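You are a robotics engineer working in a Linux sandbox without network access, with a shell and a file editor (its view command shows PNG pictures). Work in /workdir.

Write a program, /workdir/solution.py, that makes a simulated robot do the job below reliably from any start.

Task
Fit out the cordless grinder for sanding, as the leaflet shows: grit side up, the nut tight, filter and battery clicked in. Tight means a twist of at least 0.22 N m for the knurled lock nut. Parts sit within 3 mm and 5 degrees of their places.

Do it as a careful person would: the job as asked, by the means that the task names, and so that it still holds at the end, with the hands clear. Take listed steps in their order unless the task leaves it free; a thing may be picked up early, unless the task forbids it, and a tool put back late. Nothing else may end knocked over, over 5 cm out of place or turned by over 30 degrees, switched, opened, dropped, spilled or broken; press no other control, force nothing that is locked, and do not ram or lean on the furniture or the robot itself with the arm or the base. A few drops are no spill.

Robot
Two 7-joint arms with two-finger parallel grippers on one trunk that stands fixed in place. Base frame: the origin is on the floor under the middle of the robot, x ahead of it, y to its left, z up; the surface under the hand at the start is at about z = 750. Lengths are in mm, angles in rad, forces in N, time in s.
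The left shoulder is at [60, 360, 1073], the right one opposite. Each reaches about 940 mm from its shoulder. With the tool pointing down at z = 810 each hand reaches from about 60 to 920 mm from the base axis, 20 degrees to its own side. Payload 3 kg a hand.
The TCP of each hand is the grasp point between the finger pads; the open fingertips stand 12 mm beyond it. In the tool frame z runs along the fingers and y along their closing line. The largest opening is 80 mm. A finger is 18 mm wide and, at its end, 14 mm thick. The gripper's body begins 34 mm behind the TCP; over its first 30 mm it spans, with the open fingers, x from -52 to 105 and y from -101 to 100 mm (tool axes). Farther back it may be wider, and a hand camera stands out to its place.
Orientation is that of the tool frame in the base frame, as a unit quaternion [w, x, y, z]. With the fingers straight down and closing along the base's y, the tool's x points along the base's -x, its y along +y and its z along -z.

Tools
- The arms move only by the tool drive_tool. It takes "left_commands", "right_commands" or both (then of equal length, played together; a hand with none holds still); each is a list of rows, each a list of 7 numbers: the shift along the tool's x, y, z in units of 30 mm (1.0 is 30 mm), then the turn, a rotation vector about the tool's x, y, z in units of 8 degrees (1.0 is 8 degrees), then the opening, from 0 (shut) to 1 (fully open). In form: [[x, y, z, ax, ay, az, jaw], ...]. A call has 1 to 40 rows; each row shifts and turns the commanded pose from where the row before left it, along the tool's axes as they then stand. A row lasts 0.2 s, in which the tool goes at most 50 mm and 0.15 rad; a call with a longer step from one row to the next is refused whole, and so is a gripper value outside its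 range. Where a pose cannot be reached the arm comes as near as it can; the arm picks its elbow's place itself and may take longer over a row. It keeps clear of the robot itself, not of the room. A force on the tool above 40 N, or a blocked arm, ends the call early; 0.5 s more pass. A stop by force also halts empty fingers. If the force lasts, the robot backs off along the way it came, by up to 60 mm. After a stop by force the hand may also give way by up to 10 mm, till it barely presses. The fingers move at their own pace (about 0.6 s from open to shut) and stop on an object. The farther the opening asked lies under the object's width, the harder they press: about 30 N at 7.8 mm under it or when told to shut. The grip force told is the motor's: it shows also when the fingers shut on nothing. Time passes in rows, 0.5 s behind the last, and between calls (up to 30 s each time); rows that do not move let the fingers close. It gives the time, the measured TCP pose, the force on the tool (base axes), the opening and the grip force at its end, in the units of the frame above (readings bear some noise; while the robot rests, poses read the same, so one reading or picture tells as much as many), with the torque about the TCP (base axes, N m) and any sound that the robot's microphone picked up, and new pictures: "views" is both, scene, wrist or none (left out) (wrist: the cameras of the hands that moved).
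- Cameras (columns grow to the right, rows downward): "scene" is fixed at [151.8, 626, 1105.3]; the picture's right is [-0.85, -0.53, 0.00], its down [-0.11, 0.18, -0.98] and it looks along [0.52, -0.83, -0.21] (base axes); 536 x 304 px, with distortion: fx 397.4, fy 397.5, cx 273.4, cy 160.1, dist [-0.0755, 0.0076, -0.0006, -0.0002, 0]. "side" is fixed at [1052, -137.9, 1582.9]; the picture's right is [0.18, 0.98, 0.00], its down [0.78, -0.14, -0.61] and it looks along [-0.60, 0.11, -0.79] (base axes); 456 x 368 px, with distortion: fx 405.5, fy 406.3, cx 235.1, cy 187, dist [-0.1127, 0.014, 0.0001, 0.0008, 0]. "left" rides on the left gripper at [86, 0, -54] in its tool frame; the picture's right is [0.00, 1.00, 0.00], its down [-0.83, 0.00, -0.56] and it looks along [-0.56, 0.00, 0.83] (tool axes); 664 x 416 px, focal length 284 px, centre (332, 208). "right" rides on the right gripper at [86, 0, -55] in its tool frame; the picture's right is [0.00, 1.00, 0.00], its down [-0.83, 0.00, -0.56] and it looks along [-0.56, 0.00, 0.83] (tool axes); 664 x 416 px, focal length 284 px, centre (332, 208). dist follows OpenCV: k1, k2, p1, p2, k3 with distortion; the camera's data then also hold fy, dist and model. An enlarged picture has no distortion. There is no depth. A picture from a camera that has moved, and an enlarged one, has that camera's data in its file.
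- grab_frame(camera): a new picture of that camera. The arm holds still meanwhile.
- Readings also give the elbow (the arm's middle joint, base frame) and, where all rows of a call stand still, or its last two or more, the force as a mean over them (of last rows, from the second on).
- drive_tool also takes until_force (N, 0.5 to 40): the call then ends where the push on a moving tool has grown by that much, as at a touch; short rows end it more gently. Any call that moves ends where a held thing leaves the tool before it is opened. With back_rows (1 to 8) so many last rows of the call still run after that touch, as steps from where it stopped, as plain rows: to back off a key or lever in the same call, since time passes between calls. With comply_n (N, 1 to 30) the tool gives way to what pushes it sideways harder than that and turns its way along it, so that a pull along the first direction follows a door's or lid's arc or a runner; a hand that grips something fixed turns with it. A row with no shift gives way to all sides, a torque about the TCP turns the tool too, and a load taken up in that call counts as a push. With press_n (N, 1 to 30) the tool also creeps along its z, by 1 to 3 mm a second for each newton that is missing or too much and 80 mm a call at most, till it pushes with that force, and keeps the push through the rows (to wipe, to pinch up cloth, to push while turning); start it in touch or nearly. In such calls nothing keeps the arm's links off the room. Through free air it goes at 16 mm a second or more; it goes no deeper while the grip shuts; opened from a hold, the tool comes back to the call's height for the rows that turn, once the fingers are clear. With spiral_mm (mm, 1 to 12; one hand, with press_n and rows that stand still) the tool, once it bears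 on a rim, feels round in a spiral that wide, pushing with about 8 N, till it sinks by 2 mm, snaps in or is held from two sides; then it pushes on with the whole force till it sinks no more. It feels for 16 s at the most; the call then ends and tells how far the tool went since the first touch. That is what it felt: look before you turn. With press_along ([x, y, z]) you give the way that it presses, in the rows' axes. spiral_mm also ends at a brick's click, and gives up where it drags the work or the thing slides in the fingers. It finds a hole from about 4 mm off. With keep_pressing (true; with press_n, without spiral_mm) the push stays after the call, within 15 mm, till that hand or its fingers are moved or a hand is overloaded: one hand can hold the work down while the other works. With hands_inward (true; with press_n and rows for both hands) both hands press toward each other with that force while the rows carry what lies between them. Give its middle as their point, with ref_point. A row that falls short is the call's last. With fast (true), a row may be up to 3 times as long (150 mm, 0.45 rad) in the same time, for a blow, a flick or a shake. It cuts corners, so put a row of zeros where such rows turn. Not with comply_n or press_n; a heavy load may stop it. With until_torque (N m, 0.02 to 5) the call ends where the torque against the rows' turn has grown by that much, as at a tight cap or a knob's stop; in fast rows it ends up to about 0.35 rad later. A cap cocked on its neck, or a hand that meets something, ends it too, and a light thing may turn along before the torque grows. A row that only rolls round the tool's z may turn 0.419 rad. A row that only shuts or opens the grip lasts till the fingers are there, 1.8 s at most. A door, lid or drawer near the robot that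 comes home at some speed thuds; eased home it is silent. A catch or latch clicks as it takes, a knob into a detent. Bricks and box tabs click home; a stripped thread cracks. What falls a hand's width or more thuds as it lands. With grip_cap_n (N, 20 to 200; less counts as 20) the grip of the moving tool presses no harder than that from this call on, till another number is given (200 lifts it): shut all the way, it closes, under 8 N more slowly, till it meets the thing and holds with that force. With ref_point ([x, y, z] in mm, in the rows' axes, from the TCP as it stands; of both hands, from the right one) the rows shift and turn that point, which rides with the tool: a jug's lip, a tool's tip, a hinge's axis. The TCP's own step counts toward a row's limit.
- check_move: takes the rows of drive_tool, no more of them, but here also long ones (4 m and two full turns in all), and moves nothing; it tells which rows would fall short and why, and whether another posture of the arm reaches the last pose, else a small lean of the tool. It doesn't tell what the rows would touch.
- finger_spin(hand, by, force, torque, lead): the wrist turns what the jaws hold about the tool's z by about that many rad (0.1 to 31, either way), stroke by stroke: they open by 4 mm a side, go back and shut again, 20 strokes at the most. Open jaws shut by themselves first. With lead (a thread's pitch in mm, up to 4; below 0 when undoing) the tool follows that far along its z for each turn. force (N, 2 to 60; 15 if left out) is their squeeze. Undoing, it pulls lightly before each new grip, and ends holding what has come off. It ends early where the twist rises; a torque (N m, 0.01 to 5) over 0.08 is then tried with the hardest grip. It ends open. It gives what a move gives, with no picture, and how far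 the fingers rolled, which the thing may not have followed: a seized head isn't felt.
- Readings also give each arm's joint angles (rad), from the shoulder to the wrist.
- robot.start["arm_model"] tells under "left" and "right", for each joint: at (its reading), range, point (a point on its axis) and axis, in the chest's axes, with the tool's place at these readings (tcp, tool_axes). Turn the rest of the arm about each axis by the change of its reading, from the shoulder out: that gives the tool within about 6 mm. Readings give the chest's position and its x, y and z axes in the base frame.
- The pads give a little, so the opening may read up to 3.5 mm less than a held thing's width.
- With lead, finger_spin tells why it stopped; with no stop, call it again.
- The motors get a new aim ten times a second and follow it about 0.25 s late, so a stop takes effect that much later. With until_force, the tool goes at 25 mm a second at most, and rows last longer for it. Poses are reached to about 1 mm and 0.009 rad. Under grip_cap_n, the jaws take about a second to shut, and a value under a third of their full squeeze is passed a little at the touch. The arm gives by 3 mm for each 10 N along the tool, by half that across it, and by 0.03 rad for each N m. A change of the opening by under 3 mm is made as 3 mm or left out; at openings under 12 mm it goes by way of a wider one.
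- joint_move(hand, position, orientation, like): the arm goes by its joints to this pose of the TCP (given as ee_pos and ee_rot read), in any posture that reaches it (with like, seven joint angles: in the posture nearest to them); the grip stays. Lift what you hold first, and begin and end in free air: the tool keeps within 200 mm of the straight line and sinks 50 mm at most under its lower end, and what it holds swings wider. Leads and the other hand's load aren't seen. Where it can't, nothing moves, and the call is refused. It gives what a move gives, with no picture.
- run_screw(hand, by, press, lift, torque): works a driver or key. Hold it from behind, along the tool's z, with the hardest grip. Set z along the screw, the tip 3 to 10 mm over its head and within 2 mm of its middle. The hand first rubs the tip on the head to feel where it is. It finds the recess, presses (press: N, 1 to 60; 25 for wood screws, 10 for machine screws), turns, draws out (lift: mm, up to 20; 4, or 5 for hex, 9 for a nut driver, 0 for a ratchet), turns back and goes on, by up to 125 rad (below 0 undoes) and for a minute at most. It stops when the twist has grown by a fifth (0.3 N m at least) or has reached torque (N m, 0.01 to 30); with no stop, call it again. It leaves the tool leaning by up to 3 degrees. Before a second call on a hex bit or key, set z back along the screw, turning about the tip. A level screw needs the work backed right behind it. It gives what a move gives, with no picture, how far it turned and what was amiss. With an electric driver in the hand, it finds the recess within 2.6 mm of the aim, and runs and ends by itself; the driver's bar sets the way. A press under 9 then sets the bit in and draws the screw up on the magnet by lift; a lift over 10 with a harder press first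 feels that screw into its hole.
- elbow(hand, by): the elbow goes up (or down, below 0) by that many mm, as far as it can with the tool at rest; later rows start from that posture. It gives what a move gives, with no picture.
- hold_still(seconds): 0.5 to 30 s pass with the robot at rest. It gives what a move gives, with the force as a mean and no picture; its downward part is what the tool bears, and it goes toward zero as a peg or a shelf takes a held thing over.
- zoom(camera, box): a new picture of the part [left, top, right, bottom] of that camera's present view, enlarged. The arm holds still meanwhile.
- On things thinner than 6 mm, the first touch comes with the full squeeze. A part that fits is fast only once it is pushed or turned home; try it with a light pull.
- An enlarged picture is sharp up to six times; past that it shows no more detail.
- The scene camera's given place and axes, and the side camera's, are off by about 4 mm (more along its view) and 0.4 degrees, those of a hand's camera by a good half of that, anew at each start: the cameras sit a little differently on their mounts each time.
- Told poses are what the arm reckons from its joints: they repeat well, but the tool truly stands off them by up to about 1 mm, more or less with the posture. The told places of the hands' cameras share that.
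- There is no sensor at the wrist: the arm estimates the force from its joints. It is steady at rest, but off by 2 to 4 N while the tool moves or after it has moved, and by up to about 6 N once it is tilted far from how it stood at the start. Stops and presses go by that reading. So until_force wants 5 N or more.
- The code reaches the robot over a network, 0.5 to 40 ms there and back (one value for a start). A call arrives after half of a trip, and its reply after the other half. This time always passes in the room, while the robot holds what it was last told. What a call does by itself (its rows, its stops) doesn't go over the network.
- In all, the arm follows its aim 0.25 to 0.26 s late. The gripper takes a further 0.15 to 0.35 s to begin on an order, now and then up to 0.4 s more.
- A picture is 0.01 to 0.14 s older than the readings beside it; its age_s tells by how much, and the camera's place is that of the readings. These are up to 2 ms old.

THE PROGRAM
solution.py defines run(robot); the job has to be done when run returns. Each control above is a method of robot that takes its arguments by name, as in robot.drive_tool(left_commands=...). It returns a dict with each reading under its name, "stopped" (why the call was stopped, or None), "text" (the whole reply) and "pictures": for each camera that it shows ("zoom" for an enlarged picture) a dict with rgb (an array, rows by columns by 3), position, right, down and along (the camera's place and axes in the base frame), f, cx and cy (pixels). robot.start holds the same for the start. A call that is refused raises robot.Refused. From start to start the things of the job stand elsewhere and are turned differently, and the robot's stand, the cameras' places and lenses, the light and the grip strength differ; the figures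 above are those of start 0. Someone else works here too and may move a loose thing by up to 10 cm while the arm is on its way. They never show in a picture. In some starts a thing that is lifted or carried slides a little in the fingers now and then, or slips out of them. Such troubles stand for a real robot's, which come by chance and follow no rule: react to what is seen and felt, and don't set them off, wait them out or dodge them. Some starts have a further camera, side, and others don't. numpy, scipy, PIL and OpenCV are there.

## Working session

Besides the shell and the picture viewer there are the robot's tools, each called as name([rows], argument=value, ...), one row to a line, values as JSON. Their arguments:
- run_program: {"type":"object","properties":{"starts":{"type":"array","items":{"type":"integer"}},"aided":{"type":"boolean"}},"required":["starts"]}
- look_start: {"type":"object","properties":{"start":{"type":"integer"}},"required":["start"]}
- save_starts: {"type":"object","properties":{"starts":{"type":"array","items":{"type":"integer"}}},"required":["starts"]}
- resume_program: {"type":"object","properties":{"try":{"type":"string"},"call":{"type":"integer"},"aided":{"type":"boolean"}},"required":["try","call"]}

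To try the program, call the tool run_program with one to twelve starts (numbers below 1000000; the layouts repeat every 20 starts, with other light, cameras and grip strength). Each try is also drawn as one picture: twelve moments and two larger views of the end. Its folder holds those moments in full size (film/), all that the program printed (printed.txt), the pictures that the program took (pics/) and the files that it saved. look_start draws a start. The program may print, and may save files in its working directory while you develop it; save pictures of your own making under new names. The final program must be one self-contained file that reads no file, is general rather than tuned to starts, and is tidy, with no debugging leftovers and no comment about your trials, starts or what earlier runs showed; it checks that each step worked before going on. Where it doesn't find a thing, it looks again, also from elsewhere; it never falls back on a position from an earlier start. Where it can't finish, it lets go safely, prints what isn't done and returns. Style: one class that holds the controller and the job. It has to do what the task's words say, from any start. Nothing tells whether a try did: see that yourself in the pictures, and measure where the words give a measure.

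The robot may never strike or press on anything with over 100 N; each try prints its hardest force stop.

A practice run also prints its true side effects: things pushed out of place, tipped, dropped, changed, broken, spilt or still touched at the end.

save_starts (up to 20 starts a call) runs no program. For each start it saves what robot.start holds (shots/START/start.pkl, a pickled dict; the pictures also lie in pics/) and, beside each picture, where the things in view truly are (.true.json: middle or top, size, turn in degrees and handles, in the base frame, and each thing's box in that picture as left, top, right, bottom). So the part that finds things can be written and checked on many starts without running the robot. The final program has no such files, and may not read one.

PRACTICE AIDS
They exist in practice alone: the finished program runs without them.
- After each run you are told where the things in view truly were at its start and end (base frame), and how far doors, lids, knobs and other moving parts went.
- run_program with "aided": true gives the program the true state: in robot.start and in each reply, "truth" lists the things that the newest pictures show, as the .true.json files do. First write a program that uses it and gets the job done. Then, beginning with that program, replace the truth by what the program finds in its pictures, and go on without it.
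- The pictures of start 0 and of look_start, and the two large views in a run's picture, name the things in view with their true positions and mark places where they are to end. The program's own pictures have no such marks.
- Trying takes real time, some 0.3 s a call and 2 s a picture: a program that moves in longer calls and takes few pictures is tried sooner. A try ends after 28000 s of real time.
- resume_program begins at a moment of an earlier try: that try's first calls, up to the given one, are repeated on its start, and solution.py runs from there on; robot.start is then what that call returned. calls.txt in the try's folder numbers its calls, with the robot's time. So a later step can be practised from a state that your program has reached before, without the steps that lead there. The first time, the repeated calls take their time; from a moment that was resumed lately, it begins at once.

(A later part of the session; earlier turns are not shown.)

```bash
cd /workdir && ls && wc -l src/*.py && cat tools/build.sh && cat src/e_job.py
```

```text
dev
pics
runs
shots
solution.py
src
start0
tools
  217 src/a_geom.py
  178 src/b_models.py
  354 src/c_vision.py
  129 src/d_plan.py
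  957 src/e_job.py
 1835 total
#!/bin/bash
# build.sh [main [run call]]
cd /workdir
if [ -z "$1" ]; then cat src/*.py > solution.py; else cat src/*.py dev/wrap.py dev/$1.py > solution.py
if [ -z "$2" ]; then echo "STATE=None; BASE=0" >> solution.py; else python3 -c "
import pickle;print('STATE=%r; BASE=$3'%pickle.load(open('runs/$2/states.pkl','rb'))[$3].hex())" >> solution.py; fi; fi
python3 -c "import ast;ast.parse(open('/workdir/solution.py').read())" && wc -l solution.py
class GrinderJob:
    """Drives the robot through the job.  A step that fails raises RuntimeError with the reason."""

    def __init__(self, robot):
        self.robot = robot
        self.reading = dict(robot.start)
        self.hand = "right"
        self.jaw = {hand: 80.0 for hand in SIDES}
        self.cameras = {hand: {} for hand in SIDES}
        self.lenses = {camera: (np.array(picture["rgb"].shape[1::-1]), picture["f"])
                       for camera, picture in robot.start["pictures"].items()}
        self.kit = None
        self.watch = None  # the kit's pose as the other hand's camera sees it, while that looks on
        self.places = {}   # name of a part: its pose in the kit's frame
        self.lost = {}     # name of a part whose place is not known: where it was last, or None
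        self.held = None   # part, hand, and the part's pose in that hand's tool frame
        self.fitted = []   # names of the parts that are on the grinder
        self.fast = []     # names of those that have clicked in or are tight
        self.sounds = ""   # what has been heard
        self.mishaps = []  # (hand, tool pose) that the hand has failed to get to

    # ------------------------------------------------------------ moving

    def call(self, control, **arguments):
        try:
            reply = getattr(self.robot, control)(**arguments)
        except self.robot.Refused as refusal:
            raise RuntimeError(f"{control} was refused: {refusal}") from refusal
        self.reading.update(reply)
        self.sounds += str(reply.get("heard", ""))
        if self.held and ("left the tool" in str(reply.get("stopped"))
                          or self.reading[self.held.hand + "_opening"] < self.held.width / 3):
            part, tool, self.held = self.held.part, self.tool_of(self.held.hand), None
            self.lost[part.name] = apply(inverse(self.kit), tool[:3, 3])
            raise RuntimeError(f"the {part.name} slipped out of the fingers")
        return reply

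    def tool_of(self, hand):
        w, x, y, z = self.reading[hand + "_ee_rot"]
        return frame(self.reading[hand + "_ee_pos"], Rotation.from_quat([x, y, z, w]).as_matrix())

    @property
    def tool(self):
        return self.tool_of(self.hand)

    @property
    def opening(self):
        return self.reading[self.hand + "_opening"]

    @property
    def other(self):
        return OTHER[self.hand]

    @property
    def loaded(self):
        return self.held is not None and self.held.hand == self.hand

    def rows(self, poses):
        """The commands that take the hand from each pose to the next."""
        steps = [inverse(a) @ b for a, b in zip(poses, poses[1:])]
        return {self.hand + "_commands":
                [np.r_[step[:3, 3] / 30, rotvec(step) / 8, self.jaw[self.hand] / 80].tolist() for step in steps]}

    def drive(self, *poses, step=40, turn_step=7.5, **options):
        """Go in straight lines through the poses."""
        path = [self.tool] + subdivide([self.tool, *poses], step, turn_step)
        for first in range(0, len(path) - 1, 40):
            reply = self.call("drive_tool", **self.rows(path[first:first + 41]), **options)
            if reply["stopped"]:
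                break
        return reply

    def mishap(self, goal, reason):
        """Note that the hand failed to get to a pose, and give the error to raise."""
        self.mishaps.append((self.hand, goal))
        return RuntimeError(reason)

    def effort(self, hand, tool):
        """The strain of a tool pose, and more where the hand has failed before."""
        return strain(hand, tool) + 15 * sum(hand == failed and all(np.less(gap(tool, goal), (100, 20)))
                                             for failed, goal in self.mishaps)

    def go(self, *poses, **options):
        """Go through the poses and make sure that the hand got to the last."""
        for way in (poses, poses[-1:]):
            stopped = self.drive(*way, **options)["stopped"]
            short, sweep = gap(self.tool, poses[-1])
            if not stopped and short < 3 and sweep < 2:
                return
            if stopped or short > 15:
                break
        raise self.mishap(poses[-1], stopped or f"the {self.hand} hand fell short by {short:.0f} mm")

    def nudge(self, shift, **options):
        """Shift the hand slowly along the kit's axes."""
        return self.drive(frame(self.kit[:3, :3] @ shift) @ self.tool, step=0.6, **options)

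    def grip(self, opening, **options):
        self.jaw[self.hand] = min(opening, 80)
        return self.drive(self.tool, self.tool, self.tool, **options)

    def things(self, but=None):
        """All that is known to stand about, as (shape, pose)."""
        fixed = [(KIT, self.kit), (LEAFLET, self.kit @ LEAFLET_POSE), (HAND, self.tool_of(self.other))]
        parts = [(part, self.kit @ self.places[part.name]) for part in PARTS if part.name in self.places]
        if self.held:
            parts.append((self.held.part, self.tool_of(self.held.hand) @ self.held.pose))
        return [(thing, pose) for thing, pose in fixed + parts if thing is not but]

    def loose_parts(self):
        return [part for part in PARTS if part.name in self.places and part.name not in self.fitted]

    def neighbours(self, part, within):
        """The loose parts near one, the nearest first."""
        ways = {other.name: gap(self.places[part.name], self.places[other.name])[0] for other in self.loose_parts()}
        return sorted((other for other in PARTS if 0 < ways.get(other.name, 0) < within), key=lambda p: ways[p.name])

    def obstacles(self, but=None):
        return self.things(self.held.part if self.loaded else but) + [(BENCH, self.kit)]

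    def body_room(self, hand, tool, but=None):
        """Free room about a hand's body and forearm."""
        things = [(thing, pose) for thing, pose in self.obstacles(but) if thing is not HAND or hand == self.hand]
        return min(room(apply(tool, HAND_SKIN), things), room(arm_posture(hand, tool).links, things, 85) - 60)

    def finger_room(self, tool, opening, but=None, skim=0):
        """Free room about the fingers, less their lowest skim mm."""
        points = apply(tool, finger_skin(opening))
        points[:, 2] = np.maximum(points[:, 2], points[:, 2].min() + skim)
        return room(points, self.obstacles(but))

    def room_at(self, tool):
        """Free room about the whole hand and what it holds."""
        free = min(self.body_room(self.hand, tool), self.finger_room(tool, max(self.opening, self.jaw[self.hand])))
        if self.loaded:
            free = min(free, room(apply(tool @ self.held.pose, self.held.part.skin), self.obstacles()))
        return free

    def in_reach(self, poses):
        path = [self.tool] + subdivide([self.tool, *poses], 1000, 60)
        return "fall short" not in self.call("check_move", **self.rows(path))["text"]

    def follow_route(self, goal):
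        """Go to a pose by a way on which nothing is touched, if there is one.

        If possible the way leaves a wide berth and keeps the wrist bent, since a straight one may flip over.
        """
        ends = [(pose, self.room_at(pose) - 1) for pose in (self.tool, goal)]
        bent = min(24, *(arm_posture(self.hand, pose).bend - 3 for pose, _ in ends))

        def is_free(route):
            way = subdivide(sum(route, [self.tool]), 15, 8)
            needs = (min(berth, *(free + gap(pose, end)[0] / 10 for end, free in ends)) for pose in way)
            return (all(strain(self.hand, pose, least_bend) < np.inf for pose in way[2:-2])
                    and all(self.room_at(pose) >= need for pose, need in zip(way, needs)))

        for least_bend, berth in itertools.product((bent, min(bent, 0)), (15, 4)):
            found = filter(None, (next(filter(is_free, group), None) for group in routes(self.hand, self.tool, goal)))
            for route in itertools.islice(found, 5):
                if self.in_reach(sum(route, [])):
                    for leg in route:
                        if max(gap(self.tool, leg[-1])) > 1:
                            self.go(*leg, step=25 if self.loaded else 40)
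                    return True
        return False

    def unwind(self):
        """Raise the hand into free air, bit by bit if a joint is at its end, and bring the arm to rest by its joints."""
        for _ in range(14):
            if self.tool[2, 3] > 1080:
                self.call("joint_move", hand=self.hand, position=REST[self.hand], orientation=[0, 0, 1, 0],
                          like=REST_JOINTS)
                return
            least = min(self.room_at(self.tool), 5) - 1
            for shift in (0 * Z, -50 * self.tool[:3, 2], -60 * X):
                aside = frame(shift) @ self.tool
                way = [self.tool, aside, frame((REST[self.hand][2] - aside[2, 3]) * Z) @ aside]
                if all(self.room_at(pose) > least for pose in subdivide(way, 15, 8)):
                    if self.drive(*way[1:], step=15, until_force=15)["stopped"]:
                        return
                    break

    def travel(self, goal):
        """Go to a pose without touching anything; by way of the resting posture if the arm is in a tangle."""
        if self.room_at(goal) < -3:
            raise self.mishap(goal, f"there is no room for the {self.hand} hand")
        if not self.follow_route(goal):
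            self.unwind()
            if not self.follow_route(goal):
                raise self.mishap(goal, f"no free way for the {self.hand} hand")

    def park(self, hand):
        """Take a hand out of the way, with its arm in an easy posture."""
        self.hand = hand
        if np.linalg.norm(self.tool[:3, 3] - REST[hand]) > 20:
            self.travel(frame(REST[hand]) @ DOWN)
        if np.abs(self.reading[hand + "_joint angles"][2:5:2]).max() > 0.7:
            self.unwind()

    def use(self, hand):
        """Make a hand the working one, with the other one parked."""
        self.park(OTHER[hand])
        self.hand = hand

    # ------------------------------------------------------------ looking

    def picture(self, around=None, hand=None, offset=np.eye(4)):
        """A view from a hand, the working one if none is named, enlarged around the points if any are given."""
        hand = hand or self.hand
        if around is None:
            picture = self.call("grab_frame", camera=hand)["pictures"][hand]
        else:
            size, f = self.lenses[hand]
            local = apply(inverse(self.tool_of(hand) @ CAMERA), around)
            pixels = np.clip(f * local[:, :2] / np.maximum(local[:, 2:], 20) + size / 2, 0, size)
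            half = size / 2 * np.clip(((np.ptp(pixels, axis=0) + 40) / size).max(), 0.2, 1)
            middle = np.clip((pixels.min(0) + pixels.max(0)) / 2, half, size - half)
            corners = np.r_[middle - half, middle + half].round().astype(int).tolist()
            picture = self.call("zoom", camera=hand, box=corners)["pictures"]["zoom"]
        return make_view(picture, self.tool_of(hand), self.reading[hand + "_opening"], offset, **self.cameras[hand])

    def set_up(self):
        """Calibrate both hand cameras and find the grinder."""
        for x, y in ((540, 190), (470, 260), (580, 140)):
            views = []
            for self.hand, side in SIDES.items():
                self.go(frame((x, side * y, 1110)) @ turn(Y, 10) @ DOWN)
                view = self.picture()
                mount, support = find_mount(view)
                if support > 0.6 and not self.cameras[self.hand]:
                    self.cameras[self.hand] = {"mount": mount, "white": white_of(view)}
                views.append(self.picture())
            found = find_kit(views)
            if found.merit > 0.5 and all(self.cameras.values()):
                self.kit = found.pose
                self.places = {PAD.name: frame(PAD_POST), DISC.name: frame(DISC_POST)}
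                self.lost = {part.name: None for part in PARTS if part.name not in self.places}
                return
        raise RuntimeError("the grinder was not found")

    def sight_kit(self, *views):
        """Take a whole view and measure the kit's pose anew in it and in the given ones."""
        views, others = [self.picture(), *views], self.things(but=KIT)
        level = about(apply(self.tool, 30 * Z), swing(self.kit[:3, 2], Z)) @ self.kit
        found = fit(KIT, level, views, others, (2, 2, 1.5, 0.2, 0.2, 0.4))
        if found.support < 0.7 and found.count > 200:
            guesses = [(level @ turn(Z, yaw), grid(20, 2)) for yaw in range(-4, 5)]
            pushed = best_pose(KIT, guesses, views, others, (4, 4, 1.5, 0.2, 0.2, 1), 2.5, tries=3)
            if max(found.support, pushed.support) < 0.55:
                pushed = find_kit(views[:1])
            found = pushed if pushed.merit > max(found.support + 0.08, 0.55) else found
        if found.count > 150 and found.support < 0.38:
            raise RuntimeError("the grinder is no longer where it was")
        if found.count > 60 and found.support > 0.5:
            self.kit = found.pose
        return views[0]

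    def sight_spindle(self, view, slack=(1.5, 1.5, 0.2)):
        """Shift the kit's pose to where a view shows the spindle: the grinder has play in its cradle."""
        found = fit(SPINDLE, self.kit, [view], self.things(but=KIT), (*slack, 0.01, 0.01, 0.01), (2, 1.2, 0.8, 0.5))
        if found.support > 0.5 and found.count > 20:
            self.kit = found.pose

    def look_at(self, spot, way=330, facing=Z):
        """Bring a camera over a spot of the kit's frame, as nearly along a direction as it can, and give its view."""
        options = []
        for hand, lean, yaw in itertools.product(SIDES, (15, 25, 35, 45), (0, 30, 60)):
            pose = aim(apply(self.kit, spot), way, lean, -SIDES[hand] * yaw)
            free = min(self.body_room(hand, pose), self.finger_room(pose, 80))
            cost = self.effort(hand, pose) + yaw / 20 + (hand != self.hand) - 23 * abs((pose @ CAMERA)[:3, 2] @ facing)
            options.append(Record(hand=hand, pose=pose, merit=free - cost))
        self.use(best(options).hand)
        self.travel(best(options).pose)
        if self.opening < 75:
            self.grip(80)
        return self.sight_kit()

    def shows(self, view, part):
        return share_in_sight(part, self.kit @ self.places[part.name], view, self.things(but=part)) > 0.8
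< truncated lines 302-670 >
...l in itertools.product(SIDES, (0, 180)):
            seats, flip = [], turn(Z, roll + over)
            for seat in (part.seat @ turn(Z, yaw) for yaw in range(25, 156, 10)):
                tool = self.kit @ frame(6 * Z) @ seat @ rim_grip(part, 0, 0).pose @ turn(Z, roll)
                free = min(self.body_room(hand, tool, part), 9)
                if free - strain(hand, tool) > -8:
                    seats.append(Record(pose=seat, merit=free - self.effort(hand, tool)))
            for side in (turn(Z, yaw) @ face for yaw in range(-175, 180, 10) if seats):
                plan = (self.off_post if self.is_on_post(part) else self.off_rest)(part, hand, side, flip)
                if plan:
                    for grip in plan.path + plan.off:
                        grip.pose = side @ grip.pose @ flip
                    plan.merit += best(seats).merit + max(self.plan_watch(OTHER[hand]).merit, -20)
                    plans.append(Record(hand=hand, roll=roll, grip=plan.path[0], opening=plan.path[0].width + 6,
                                        target=best(seats).pose, **vars(plan)))
        return best(plans) if plans else None

    def take_by_rim(self, part, plan):
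        """With one finger under a flat part's rim, close on that and lift the part."""
        place = self.kit @ self.levelled(part)
        for grip in plan.path:
            self.jaw[self.hand] = grip.width
            self.drive(*3 * [place @ grip.pose], step=3, turn_step=2)
        self.grip(0)
        self.drive(*(place @ grip.pose for grip in plan.off), step=2)
        self.go(frame(30 * Z) @ self.tool, step=5)
        if self.opening < part.thickness / 5:
            raise self.mishap(place @ plan.grip.pose, f"the fingers did not get hold of the {part.name}")
        del self.places[part.name]
        wedged = min((rim_grip(part, 0, skew, 0, plan.depth) for skew in range(45)),
                     key=lambda grip: abs(grip.width - self.opening))
        self.held = Record(part=part, hand=self.hand, pose=inverse(wedged.pose @ turn(Z, plan.roll)),
                           width=self.opening, target=plan.target)
        self.sight_held()

    # ------------------------------------------------------------ fitting

    def height_over(self, seat):
        return (self.held_place() - seat)[2, 3]

    def lower(self, part, seat, home):
        """Lower the held part till it is at most home over its seat; where it stands on a rim, try beside that."""
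        clear = part.entry + 4
        self.travel(self.carrying(seat, clear + (14 if part.period == 0 else 28)))
        self.sight_kit(self.sight_held())
        for offset in FEELERS:
            self.line_up(seat, clear)
            aimed = frame(offset) @ seat
            self.go(self.carrying(aimed, clear - 1))
            self.drive(self.carrying(aimed, -0.5), step=2, until_force=7)
            self.sight_held()
            if self.height_over(seat) < home:
                return
            self.go(frame((clear - self.height_over(seat) + 2) * Z) @ self.tool, step=5)
        raise RuntimeError(f"the {part.name} does not go onto its seat")

    def slide_on(self, part):
        """Fit a part that lies loosely on its seat."""
        self.lower(part, self.fetch(part), 2)
        self.release()

    def fit_guard(self, part):
        """The guard overhangs its ring: drawn back against the collar, it binds there and stays level."""
        self.lower(part, self.fetch(part), 2)
        self.nudge(3 * Y, until_force=7)
        self.release()

    def prop_guard(self):
        """Raise the tipped guard's wall with the left hand's fingertips, and keep it up."""
        tipped, level = (frame(apply(pose, GUARD_BACK)) @ PROP for pose in (self.places[GUARD.name], GUARD.seat))
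        self.use("left")
        self.jaw[self.hand] = 0
        self.travel(self.kit @ frame((0, 8, 40)) @ tipped)
        self.sight_kit()
        self.go(self.kit @ frame(6 * Y) @ tipped, step=10)
        self.nudge(-9 * Y, until_force=5)
        self.nudge((level - tipped)[:3, 3] - 1.5 * Y, until_force=7)

    def level_guard(self, tilt):
        """Grip the tipped guard's ring from the front, draw it down and bind it against the collar again."""
        self.use("right")
        if tilt > 7.5:
            self.prop_guard()
        self.hand, self.jaw["right"] = "right", 58
        self.travel(self.kit @ frame(-60 * Y) @ RING_GRIP)
        self.sight_kit()
        self.go(self.kit @ frame(-12 * Y) @ RING_GRIP, step=8)
        self.drive(self.kit @ RING_GRIP, step=2, until_force=7)
        if gap(self.tool, self.kit @ RING_GRIP)[0] < 3:
            self.grip(42)
        if tilt > 7.5:
            self.hand = "left"
            self.go(self.kit @ frame(10 * Y) @ inverse(self.kit) @ self.tool, step=3)
            self.use("right")
        self.nudge((0, -0.5, -5), until_force=12)
        self.nudge(6 * Y, until_force=12)
        self.grip(58)
        self.go(self.tool @ frame(-12 * Z), self.kit @ frame(-60 * Y) @ RING_GRIP, step=6)

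    def plan_watch(self, hand):
        """The easiest pose from which a hand's camera looks nearly straight down on the spindle."""
        options = []
        for lean, yaw in itertools.product((12, 18, 24), (80, 50, 20, -10)):
            pose = aim(apply(self.kit, SPINDLE_TOP * Z), 270, lean, -yaw * SIDES[hand])
            options.append(Record(pose=pose, merit=yaw / 20 - lean / 2 - self.effort(hand, pose)))
        return best(options)

    def watch_spindle(self):
        """Let the other hand's camera look down on the spindle, if it can get there."""
        plan = self.plan_watch(self.other)
        if plan.merit > -np.inf:
            self.hand = self.other
            self.jaw[self.hand] = 80
            self.travel(plan.pose)
            self.sight_kit()
            self.sight_spindle(self.picture(apply(self.kit, SPINDLE.skin)))
            self.hand, self.watch = self.other, self.kit

    def settle(self, pose, height=0):
        """Nudge the hand till the held part stands closely over a pose."""
        for _ in range(8):
            self.go(self.carrying(pose, height), step=4, turn_step=3)
            if np.linalg.norm((self.held_place() - pose)[:2, 3]) < 0.35:
                return

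    def lay_on(self, part):
        """Bring the pad or the disc down over the spindle and draw the fingers off its rim."""
        seat = self.held.target if self.held else self.fetch(part)
        for slant in np.arange(0, 12, 0.5):
            pose = frame(RIM_RADIUS * np.sin(np.radians(slant)) * Z) @ seat @ frame(slant / 30 * X) @ turn(Y, slant)
            fingers = apply(pose @ inverse(self.held.pose), finger_skin(self.opening + 2))
            if part is PAD or fingers[np.hypot(*fingers.T[:2]) < RIM_RADIUS + 1, 2].min() > seat[2, 3]:
                break
        over = SPINDLE_TOP - pose[2, 3] + 3
        self.use(self.held.hand)
        self.travel(self.carrying(frame(-65 * seat[:3, 0]) @ pose, over + 12))
        self.watch_spindle()
        self.travel(self.carrying(pose, over + 12))
        self.sight_spindle(self.picture(apply(self.kit, SPINDLE.skin)), (1.5, 1.5, 1.5))
        for offset in FEELERS:
            aimed = frame(offset) @ pose
            for _ in range(2):
                self.sight_held()
                self.settle(aimed, over)
            for height in (max(over - 8, 0), 0 if slant else 2):
                self.drive(self.carrying(aimed, height), step=1, until_force=7)
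                self.sight_held()
            if self.height_over(pose) < min(over - 5, 8):
                break
            self.go(frame((over + 4 - self.height_over(pose)) * Z) @ self.tool, step=4)
        else:
            raise RuntimeError(f"the {part.name} does not go over the spindle")
        self.places[part.name], self.held, self.watch = seat, None, None
        self.grip(self.opening + 4)
        self.go(frame(-30 * (self.kit @ seat)[:3, 0]) @ self.tool, step=3)
        self.hand = self.other

    def spin(self, by):
        """Turn the nut on by so many rad, and tell whether it has become tight."""
        stopped = self.call("finger_spin", hand=self.hand, by=by, force=20, torque=TIGHT, lead=PITCH)["stopped"]
        if stopped and "rose to the torque" not in stopped:
            raise RuntimeError(stopped)
        return bool(stopped)

    def screw_on(self, part):
        """Put the nut on the spindle, unless it is there already, and make it tight.

        The hand sinks with the nut, so it is raised after each turn to keep the fingertips off the disc.
        """
        if np.linalg.norm(self.places[part.name][:2, 3]) > 3:
            self.lower(part, self.fetch(part), 9.9)
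            self.nudge(-Z)
            self.places[part.name], self.held = self.held_place(), None
            self.spin(2 * np.pi)
        else:
            self.use("right")
            self.jaw[self.hand] = 50
            self.travel(self.kit @ frame((NUT_GRIP_Z + STAND_OFF) * Z) @ DOWN)
        centre = apply(self.kit, [*self.places[part.name][:2, 3], NUT_GRIP_Z])
        for _ in range(12):
            self.go(frame(centre, fingers_down(self.tool)[:3, :3]), step=5, until_force=12)
            if self.spin(2 * np.pi):
                self.fast.append(part.name)
                return self.back_off()
        raise RuntimeError(f"the {part.name} did not become tight")

    def click_in(self, part):
        """Fit a part that has to be pressed home."""
        seat = self.fetch(part)
        self.sounds = ""
        self.lower(part, seat, 12)
        for force in (14, 22, 28, 34):
            if "snap" not in self.sounds:
                self.nudge(-24 * Z, until_force=force)
        if "snap" not in self.sounds:
            raise RuntimeError(f"the {part.name} does not click in")
        self.fast.append(part.name)
        self.release()

    # ------------------------------------------------------------ the job

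    def inspect(self, part):
        """Measure a part that should be on its seat."""
        seat = part.seat
        poses = [about(GUARD_PIVOT, turn(X, -tilt)) @ seat for tilt in range(0, 15 if part is GUARD else 1, 2)]
        for way in (None, 250, 200, 320):
            if way:
                self.look_at(seat[:3, 3], way)
            views = [self.picture(apply(self.kit @ seat, part.skin))]
            found = best_pose(part, [(self.kit @ pose, grid(3, 1)) for pose in poses], views, self.things(but=part),
                              (2, 2, 2, 3, 3, 3), 1.5)
            if found.merit > (LIKELY if way else SURE):
                self.places[part.name] = inverse(self.kit) @ found.pose
                return
        self.lost[part.name] = self.places.pop(part.name)[:3, 3]
        raise RuntimeError(f"the {part.name} is not on its seat")

    def is_fitted(self, part):
        place = self.places.get(part.name)
        if place is None or part.name in FASTENED and part.name not in self.fast:
            return False
        way = np.linalg.norm(apply(place, part.middle) - apply(part.seat, part.middle))
        return way < 6 and angle(place[:3, 2], Z) < (20 if part is GUARD else 5)

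    def keep_guard_level(self):
        for _ in range(4):
            self.look_at(GUARD.seat[:3, 3], 250)
            self.inspect(GUARD)
            tilt = angle(self.places[GUARD.name][:3, 2], Z)
            if tilt < 3:
                return
            self.level_guard(tilt)
        raise RuntimeError("the guard does not stay level")

    def let_go(self):
        """Put the held part down on a free place of the board or, failing that, on whatever is below it."""
        part, place = self.held.part, self.held_place()
        grip = Record(pose=inverse(self.held.pose), width=self.opening)
        targets = [Record(pose=pose, cost=cost + gap(place, pose)[1] / 120
                          + self.awkwardness(self.hand, self.carrying(pose, 3), grip, part))
                   for pose, cost in self.spare_places(part, place)]
        for target in sorted(targets, key=lambda target: target.cost)[:3]:
            if self.held and target.cost < np.inf:
                self.attempt(self.set_down, target.pose)
        if self.held:
            self.drive(frame((BENCH_Z + 15 - self.tool[2, 3]) * Z) @ self.tool, step=4, until_force=7)
            self.release()

    def recover(self, keep):
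        """Get the hands clear after a failed step, and put down what is held unless it is to be kept."""
        self.watch = None
        for self.hand in self.other, self.hand:
            if not self.loaded and self.finger_room(self.tool, self.opening) < 20:
                self.attempt(self.back_off)
        if self.held:
            self.hand = self.held.hand
            if not (self.attempt(self.sight_held) and keep) and self.held:
                self.let_go()

    def install(self, part, step):
        """Fit a part by a step, and check it; after a failure, find the part again and start over."""
        for attempt in range(ATTEMPTS):
            try:
                if attempt:
                    self.recover(keep=part.by_rim)
                if not self.held and (attempt or part.name in self.lost):
                    self.find(part)
                if not self.is_fitted(part):
                    step(part)
                self.inspect(part)
                if self.is_fitted(part):
                    return
                raise RuntimeError("it does not sit rightly")
            except RuntimeError as trouble:
                print(f"Fitting the {part.name}: {trouble}.")
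        raise RuntimeError(f"the {part.name} could not be fitted")

    def attempt(self, action, *arguments):
        """Run an action whose failure does not end the job, and tell whether it worked."""
        try:
            action(*arguments)
        except RuntimeError as trouble:
            print(f"Trouble: {trouble}.")
            return False
        return True

    def run(self):
        steps = (self.fit_guard, self.slide_on, self.lay_on, self.lay_on, self.screw_on, self.click_in, self.click_in)
        level = False
        if self.attempt(self.set_up):
            self.attempt(self.survey)
            for part, step in zip(PARTS, steps):
                if not self.attempt(self.install, part, step):
                    self.attempt(self.recover, False)
                    break
                self.fitted.append(part.name)
                if part is GUARD or NUT.name in self.fitted:
                    level = self.attempt(self.keep_guard_level)
                if part.by_rim:
                    self.attempt(self.park, self.hand)
            for hand in self.hand, self.other:
                self.attempt(self.park, hand)
        undone = [part.name for part in PARTS if part.name not in self.fitted or part is GUARD and not level]
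        print("Not in place: " + ", ".join(undone) + "." if undone else "The grinder is fitted out.")


def run(robot):
    GrinderJob(robot).run()
```

```bash
cd /workdir && sed -n 300,675p src/e_job.py
```

```text
    def examine(self, part, place):
        """Fit a lost part to an enlarged picture of a place, and note it as found if that leaves no doubt."""
        view, others = self.picture(apply(self.kit @ place, part.skin)), self.things(but=part)
        found = find_resting(part, self.kit, self.ways_to_lie(part), apply(place, part.middle), view, others, 16, 12)
        place, slant = inverse(self.kit) @ found.pose, angle(view.eye - found.pose[:3, 3], found.pose[:3, 2])
        if found.merit > SURE and (part.period or not 70 < slant < 110):
            self.places[part.name] = place
            del self.lost[part.name]
        return Record(part=part, place=place, merit=found.merit)

    def search(self, part, view):
        """Search a view for a lost part, and give the fits that remain in doubt."""
        others, ways, doubts = self.things(but=part), self.ways_to_lie(part), []
        count = 10 if is_small_ring(part) else 3
        likely = likely_spots(part, self.kit, ways[0][0], view, others, 3 * count, self.lost[part.name])
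        for first in range(0, len(likely), count):
            rough = [find_resting(part, self.kit, ways, spot, view, others, 40 if part.by_rim else 24, 40 // count)
                     for spot in likely[first:first + count]]
            for guess in sorted(rough, key=lambda found: -found.merit)[:3]:
                if guess.merit > 0.5:
                    doubts.append(self.examine(part, inverse(self.kit) @ guess.pose))
                if part.name not in self.lost:
                    return []
        return doubts

    def take_stock(self, view):
        """Check the loose parts that a view should show, search it for the lost ones, and give the doubtful fits."""
        for part in self.loose_parts():
            if self.shows(view, part) and not self.sight(part):
                self.lost[part.name] = self.places.pop(part.name)[:3, 3]
        return [doubt for part in sorted(PARTS, key=lambda part: -len(part.skin)) if part.name in self.lost
                for doubt in self.search(part, view)]

    def survey(self, near=None):
        """Look about, first near a point, till no part is lost; go close to what might be one."""
        spots, visited = np.array(LOOKOUTS, float), []
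        if near is not None:
            close = near * (1, 1, 0) + np.array([(0, 0, 0), (-40, 90, 0), (-40, -90, 0)])
            spots = np.vstack([close, spots[np.linalg.norm(spots - near, axis=1).argsort()]])
        for number, spot in enumerate(np.vstack([spots, spots + (70, 45, 0), spots - (70, 45, 0)]), 1):
            doubts = [doubt for doubt in self.take_stock(self.look_at(np.minimum(spot, (60, 420, 0))))
                      if doubt.merit > 0.7 and all(gap(doubt.place, place)[0] > 20 for place in visited)]
            if doubts and (near is not None or number >= len(spots)):
                part, place = best(doubts).part, best(doubts).place
                visited.append(place)
                if self.attempt(self.look_at, apply(place, part.middle), 230, Z if part.period else place[:3, 2]):
                    self.examine(part, place)
            if not self.lost:
                return

    def find(self, part):
        """Make sure of a part's place."""
        self.survey(self.lost[part.name] if part.name in self.lost else self.places[part.name][:3, 3])
        if part.name in self.lost:
            raise RuntimeError(f"the {part.name} is not to be found")

    def sight_held(self):
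        """Measure how the held part sits in the fingers, and give the view of the hand that holds it."""
        part, axes = self.held.part, self.tool[:3, :3]
        pose, others = self.tool @ self.held.pose, self.things(but=part)
        views = [self.picture(apply(pose, part.skin))]
        found = rate(part, fit(part, pose, views, others, (2, 1, 2, 2, 5, 2), (2.5, 1.5, 1, 0.7, 0.5), axes=axes),
                     views, others)
        for doubt, reach, step, sweep in (SURE, 12, 1.5, 30), (0.55 if part.by_rim else 0.75, 39, 3, 90):
            if found.merit < doubt:
                views = views if reach < 20 else [self.picture()]
                slips = [turn(X, a / 2) if part.by_rim else turn(Y, a) for a in range(-sweep, sweep + 1, 5)]
                shifts = grid(reach, step) @ axes[:, [0, 2, 1]].T
                guesses = [(self.tool @ slip @ self.held.pose, shifts) for slip in slips]
                guesses += [(found.pose @ twin, shifts) for twin in part.twins if not part.by_rim]
                slipped = best_pose(part, guesses, views, others, (3, 1, 3, 3, 6, 3), step, axes=axes)
                found = slipped if slipped.merit > found.merit + 0.04 else found
            if part is GUARD:
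                found = settle_yaw(found, views, others)
        if self.watch is not None:
            above = [self.picture(apply(found.pose, part.skin), self.other, self.kit @ inverse(self.watch))]
            found = best_pose(part, [(found.pose, grid(9, 1.5))], above, [], (5, 5, 0.03, 0.05, 0.05, 1), 1.5, 1)
        if found.merit < (0.4 if part.by_rim else LIKELY):
            raise RuntimeError(f"the {part.name} is not to be seen in the fingers")
        self.held.pose = inverse(self.tool) @ found.pose
        return views[0]

    # ------------------------------------------------------------ taking and setting down

    def awkwardness(self, hand, tool, grip, part, but=None):
        """The cost of a hand's coming to a grip; infinite where it would touch something."""
        cost = self.effort(hand, tool) if part.by_rim or tool[2, 2] < -0.42 else np.inf
        for pose in (tool, tool @ frame(-STAND_OFF / 2 * Z), tool @ frame(-STAND_OFF * Z)):
            if cost < np.inf:
                free = 2 * self.finger_room(pose, grip.width + SPARE, part, 6)
                free = free if free < 4 else min(free, self.body_room(hand, pose, but))
                cost += np.inf if free < 4 else max(0, 12 - free) / 2
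        return cost if cost == np.inf or self.finger_room(tool, grip.width + SPARE, part) > -1 else np.inf

    def choose_grip(self, part, targets, fitting):
        """The easiest hand and grip to take a part to one of the (pose, cost) targets, or None."""
        pose = self.places[part.name]
        picks = [(grip.cost + strain(hand, self.kit @ pose @ grip.pose), hand, grip)
                 for hand in SIDES for grip in part.grips if grip.fits or not fitting]
        targets = sorted(((target, cost + gap(pose, target)[1] / 120) for target, cost in targets), key=lambda t: t[1])
        leads_on = functools.cache(lambda index: fitting or self.leads_on(part, targets[index][0]))
        plan, least = None, np.inf
        for bound, hand, grip in sorted(picks, key=lambda pick: pick[0]):
            if not targets or bound + targets[0][1] >= least:
                break
            if room(apply(grip.pose, finger_skin(grip.width + 6)), [(part, np.eye(4))]) < 0:
                continue
            taking = grip.cost + self.awkwardness(hand, self.kit @ pose @ grip.pose, grip, part) + (hand != self.hand)
            for index, (target, cost) in enumerate(targets):
                if taking + cost >= least - 0.5:
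                    break
                cost += taking + self.awkwardness(hand, self.kit @ target @ grip.pose, grip, part, but=part)
                cost += 25 if cost < least and not leads_on(index) else 0
                if cost < least:
                    plan, least = Record(hand=hand, grip=grip, opening=grip.width + SPARE, target=target), cost
        return plan

    def plan_fitting(self, part):
        return self.choose_grip(part, seats_of(part), fitting=True)

    def leads_on(self, part, pose):
        """Whether one grip would take a part from this pose to its seat or, if it lies on its side, stand it up."""
        upright = pose[2, 2] > 0.99
        return any(self.awkwardness(hand, self.kit @ pose @ grip.pose, grip, part, but=part) < 8
                   and (not upright or any(strain(hand, self.kit @ seat @ grip.pose) < 3 for seat, _ in seats_of(part)))
                   for grip in part.grips if (grip.fits if upright else grip.pose[2, 2] < -0.45 and grip.cost < 8)
                   for hand in SIDES)

    def spare_places(self, part, pose, shunned=None):
        """Free resting poses on the board, away from a shunned point, each with its cost.

        A part that cannot be stood up is best laid down with its top toward the robot.
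        """
        spots = [spot for spot in np.array(SPARE_PLACES)
                 if room(apply(self.kit, [spot + 45 * Z]), self.things(but=part), 45) > 44
                 and (shunned is None or np.linalg.norm(spot - shunned) > NEIGHBOURLY + 40)]
        rests = [turn(Y, 45)] if part.by_rim else part.rests + ON_EDGE[:1] * is_small_ring(part)
        for spot, rest, yaw in itertools.product(spots, rests, range(0, 360, 30)):
            place = turn(Z, yaw) @ rest @ frame(-part.middle)
            place = frame(spot - apply(place, part.skin)[:, 2].min() * Z) @ place
            if place[2, 2] > -0.1 and max(gap(pose, place)) > 20:
                yield place, gap(pose, place)[0] / 100 + (0 if place[2, 2] > 0.99 else 45 + 5 * place[0, 2])

    def approach(self, part, planner):
        """Bring the open fingers round a part, planning anew till the plan suits what is measured from close by.

        Gives the plan, or None if the planner finds none.
        """
        for tolerance in 4, 5, 7, 10:
            plan = planner(part)
            if not plan:
                return None
            self.use(plan.hand)
            self.jaw[self.hand] = 80
            planned = self.kit @ self.places[part.name] @ plan.grip.pose
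            self.travel(planned @ frame(-STAND_OFF * Z))
            view = self.sight_kit()
            if not self.sight(part):
                raise RuntimeError(f"the {part.name} is no longer where it was")
            for other in self.neighbours(part, 100):
                if self.shows(view, other):
                    self.sight(other)
            tool = self.kit @ self.levelled(part) @ plan.grip.pose
            way = [tool @ frame(-back * Z) for back in (25, 12, 0)]
            if max(gap(planned, tool)) < tolerance and all(
                    self.finger_room(pose, plan.opening, part, 6) > 0.9 and self.body_room(self.hand, pose, part) > 2
                    for pose in way):
                self.grip(plan.opening)
                self.drive(*way, step=4.5, until_force=9)
                if gap(self.tool, tool)[0] > 2.5:
                    raise self.mishap(tool, f"the fingers did not get to the {part.name}")
                return plan
        raise RuntimeError(f"the measures of the {part.name} do not agree")

    def is_on_post(self, part):
        place = self.places[part.name]
        return place[2, 2] > 0.99 and np.linalg.norm([DISC_POST, PAD_POST] - place[:3, 3], axis=1).min() < 7

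    def levelled(self, part):
        """A part's place, made level if it lies on a post."""
        return frame(self.places[part.name][:3, 3]) if part.by_rim and self.is_on_post(part) else self.places[part.name]

    def take(self, part, plan):
        """Close the fingers on a part and lift it."""
        self.grip(0)
        if not max(0.7, plan.grip.width - 6) < self.opening < plan.grip.width + 6:
            raise self.mishap(self.tool, f"the fingers did not get hold of the {part.name}")
        pose = inverse(self.tool) @ self.kit @ self.places.pop(part.name)
        self.held = Record(part=part, hand=self.hand, pose=pose, width=self.opening)
        self.go(frame(25 * Z) @ self.tool, step=5, until_force=15)
        self.sight_held()

    def carrying(self, pose, height=0):
        """The tool pose that holds the part this high over a pose of the kit's frame."""
        return self.kit @ frame(height * Z) @ pose @ inverse(self.held.pose)

    def held_place(self):
        return inverse(self.kit) @ self.tool @ self.held.pose

    def back_off(self):
        """Open the fingers and draw them back."""
        self.grip(self.opening + SPARE)
        self.go(self.tool @ frame(-STAND_OFF * Z), step=12)

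    def release(self):
        self.places[self.held.part.name], self.held = self.held_place(), None
        self.back_off()

    def line_up(self, pose, height):
        """Hold the part just over a pose of the kit's frame, as measured in one view of both."""
        for _ in range(3):
            if self.body_room(self.hand, self.carrying(pose)) < 0:
                raise RuntimeError(f"the {self.held.part.name} has shifted too far in the fingers")
            self.go(self.carrying(pose, height), step=5, turn_step=3, until_force=15)
            self.sight_kit(self.sight_held())
            if max(gap(self.tool, self.carrying(pose, height))) < 1:
                return

    def set_down(self, target):
        self.travel(self.carrying(target, 40))
        self.sight_held()
        self.line_up(target, 8)
        self.drive(self.carrying(target, -1), step=2, until_force=7)
        self.release()

    def plan_move(self, part, shunned=None):
        """A plan to put a part down where there is room about it, upright if possible, or None.

        A ring that stands on its edge may be taken from either face.
        """
        place = self.places[part.name]
        for face in EITHER_FACE if not part.period and place[2, 2] < 0.3 else FLAT:
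            self.places[part.name] = place @ face
            plan = self.choose_grip(part, self.spare_places(part, place @ face, shunned), fitting=False)
            if plan:
                return plan
        self.places[part.name] = place
        return None

    def move_aside(self, part, shunned=None):
        plan = self.approach(part, lambda part: self.plan_move(part, shunned))
        if plan:
            self.take(part, plan)
            self.set_down(plan.target)
        return bool(plan)

    def plan_drag(self, part):
        """A way to slide a part under the shut fingertips: into the open, or a flat one to the board's edge."""
        place = self.places[part.name]
        if apply(place, part.skin)[:, 2].min() > -5:
            floor, goals = BOARD, np.array(EDGE_PLACES if part.by_rim else SPARE_PLACES)
        elif part.by_rim:
            return None
        else:
            floor, goals = BENCH_TOP, np.array(BENCH_PLACES)
        start, top = np.r_[apply(place, part.middle)[:2], goals[0, 2]], relief(np.eye(4), [(part, place)])
        points = [start] + [start + 32 * turn(Z, a)[:3, 0] for a in range(0, 360, 60) if part.by_rim]
        touches = []
        for hand, point, yaw, tilt in itertools.product(SIDES, points, range(0, 360, 20), (0, -25, -45)):
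            tool = frame(point) @ grips(0 * Z, [yaw], [tilt], 0)[0].pose
            tips = apply(tool, FINGER_SKIN)
            tool = frame((top(tips) - tips[:, 2]).max() * Z) @ tool
            grip = Record(pose=inverse(place) @ frame(8 * Z) @ tool, width=-SPARE)
            cost = self.awkwardness(hand, self.kit @ tool, grip, part) - tilt / 20 + 3 * (point is not start)
            touches += [Record(hand=hand, grip=grip, tool=tool, cost=cost)] * int(cost < np.inf)
        radius = np.linalg.norm((apply(place, part.skin) - start)[:, :2], axis=1).max() + 3
        others = [(thing, inverse(self.kit) @ pose) for thing, pose in self.obstacles(but=part)]
        ends = drag_ends(start, radius, goals, floor, others)
        for end, plan in itertools.product(ends, sorted(touches, key=lambda touch: touch.cost)[:60]):
            way = self.kit @ subdivide([plan.tool, frame(end - start) @ plan.tool], 15, 1)[::-1]
            if all(strain(plan.hand, tool) < 6 and self.finger_room(tool, 0, part, 6) > 2
                   and self.body_room(plan.hand, tool, part) > 4 for tool in way):
                return Record(shift=end - start, opening=0, **vars(plan))
        return None

    def drag(self, part):
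        """Slide a part to where it is easier to grip; tell whether there was a way to."""
        plan = self.approach(part, self.plan_drag)
        if plan:
            if not self.nudge(-18 * Z, until_force=6)["stopped"]:
                raise RuntimeError(f"the fingers do not feel the {part.name}")
            self.drive(frame(self.kit[:3, :3] @ plan.shift) @ self.tool, step=4, until_force=14,
                       press_n=8, press_along=(-self.tool[2, :3]).tolist())
            self.places[part.name] = frame(plan.shift) @ self.places[part.name]
            self.go(frame(15 * Z) @ self.tool, step=5)
            self.back_off()
            self.find(part)
        return bool(plan)

    def blocks(self, other, part):
        """Whether a part could be gripped if the other one were gone."""
        place = self.places.pop(other.name)
        plan = self.plan_rim(part) if part.by_rim else self.plan_move(part)
        self.places[other.name] = place
        return bool(plan)

    def make_room(self, part):
        """Do one thing toward getting a good grip on a part: move it, move a neighbour, or slide it."""
        spot, neighbours = self.places[part.name][:3, 3], self.neighbours(part, NEIGHBOURLY)
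        if not (self.move_aside(part)
                or any(self.blocks(other, part) and self.move_aside(other, spot) for other in neighbours)
                or self.drag(part) or any(self.move_aside(other, spot) for other in neighbours)):
            raise RuntimeError(f"there is no room to grip the {part.name}")

    def fetch(self, part):
        """Take a part in a grip that serves for fitting it, and give the seat to go to."""
        planner, take = (self.plan_rim, self.take_by_rim) if part.by_rim else (self.plan_fitting, self.take)
        for _ in range(6):
            plan = self.approach(part, planner)
            if plan:
                take(part, plan)
                return plan.target
            self.make_room(part)
        raise RuntimeError(f"no grip serves for fitting the {part.name}")

    def off_post(self, part, hand, side, flip):
        """The flattest way to tip a part up on its post from one side: grips with open fingers, then shut ones."""
        place, path = self.kit @ self.levelled(part) @ side, []
        for lift in range(0, 21, 5):
            for slope in range(40, 73, 4):
                grip = rim_grip(part, lift, slope, 3)
                tool = place @ grip.pose @ flip
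                if strain(hand, tool) < np.inf and self.body_room(hand, tool) > 6:
                    path.append(grip)
                    break
            else:
                return None
        return Record(path=path, off=[rim_grip(part, lift, slope) for lift in np.linspace(24, slope, 5)],
                      depth=RIM_DEPTH, merit=-slope / 4 - self.effort(hand, tool))

    def off_rest(self, part, hand, side, flip):
        """The deepest and straightest way to take a part that leans or juts out, and to raise it about its far edge."""
        place = self.kit @ self.places[part.name] @ side
        for depth, slope in sorted(itertools.product((13, 10, 7, 5), range(0, 73, 8)), key=lambda p: p[1] - 6 * p[0]):
            grip = rim_grip(part, 0, slope, 2, depth)
            tool = place @ grip.pose @ flip
            if strain(hand, tool) < np.inf and self.finger_room(tool, grip.width + 6) > 1:
                off = [rim_grip(part, lift, slope, 0, depth, RIM_RADIUS) for lift in np.linspace(0, slope, 7)[1:]]
                way = [tool, tool @ frame(-STAND_OFF * Z), *(place @ step.pose @ flip for step in off[1::2])]
                if all(strain(hand, pose) < np.inf and self.body_room(hand, pose, part) > 5
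                       and self.finger_room(pose, grip.width + 6, part) > 1 for pose in way):
                    return Record(path=[grip], off=off, depth=depth, merit=depth - slope / 6 - self.effort(hand, tool))
        return None

    def plan_rim(self, part):
        """The easiest hand and sides from which to take a flat part by its rim and bring it to its seat, or None."""
        plans, over = [], 0 if self.places[part.name][2, 2] > 0 else 180
        face = about((part.underside + part.thickness / 2) * Z, turn(X, over))
        for hand, roll in itertools.product(SIDES, (0, 180)):
            seats, flip = [], turn(Z, roll + over)
            for seat in (part.seat @ turn(Z, yaw) for yaw in range(25, 156, 10)):
                tool = self.kit @ frame(6 * Z) @ seat @ rim_grip(part, 0, 0).pose @ turn(Z, roll)
                free = min(self.body_room(hand, tool, part), 9)
                if free - strain(hand, tool) > -8:
                    seats.append(Record(pose=seat, merit=free - self.effort(hand, tool)))
            for side in (turn(Z, yaw) @ face for yaw in range(-175, 180, 10) if seats):
                plan = (self.off_post if self.is_on_post(part) else self.off_rest)(part, hand, side, flip)
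                if plan:
                    for grip in plan.path + plan.off:
                        grip.pose = side @ grip.pose @ flip
                    plan.merit += best(seats).merit + max(self.plan_watch(OTHER[hand]).merit, -20)
                    plans.append(Record(hand=hand, roll=roll, grip=plan.path[0], opening=plan.path[0].width + 6,
                                        target=best(seats).pose, **vars(plan)))
        return best(plans) if plans else None

    def take_by_rim(self, part, plan):
        """With one finger under a flat part's rim, close on that and lift the part."""
        place = self.kit @ self.levelled(part)
        for grip in plan.path:
            self.jaw[self.hand] = grip.width
            self.drive(*3 * [place @ grip.pose], step=3, turn_step=2)
        self.grip(0)
        self.drive(*(place @ grip.pose for grip in plan.off), step=2)
        self.go(frame(30 * Z) @ self.tool, step=5)
        if self.opening < part.thickness / 5:
            raise self.mishap(place @ plan.grip.pose, f"the fingers did not get hold of the {part.name}")
```

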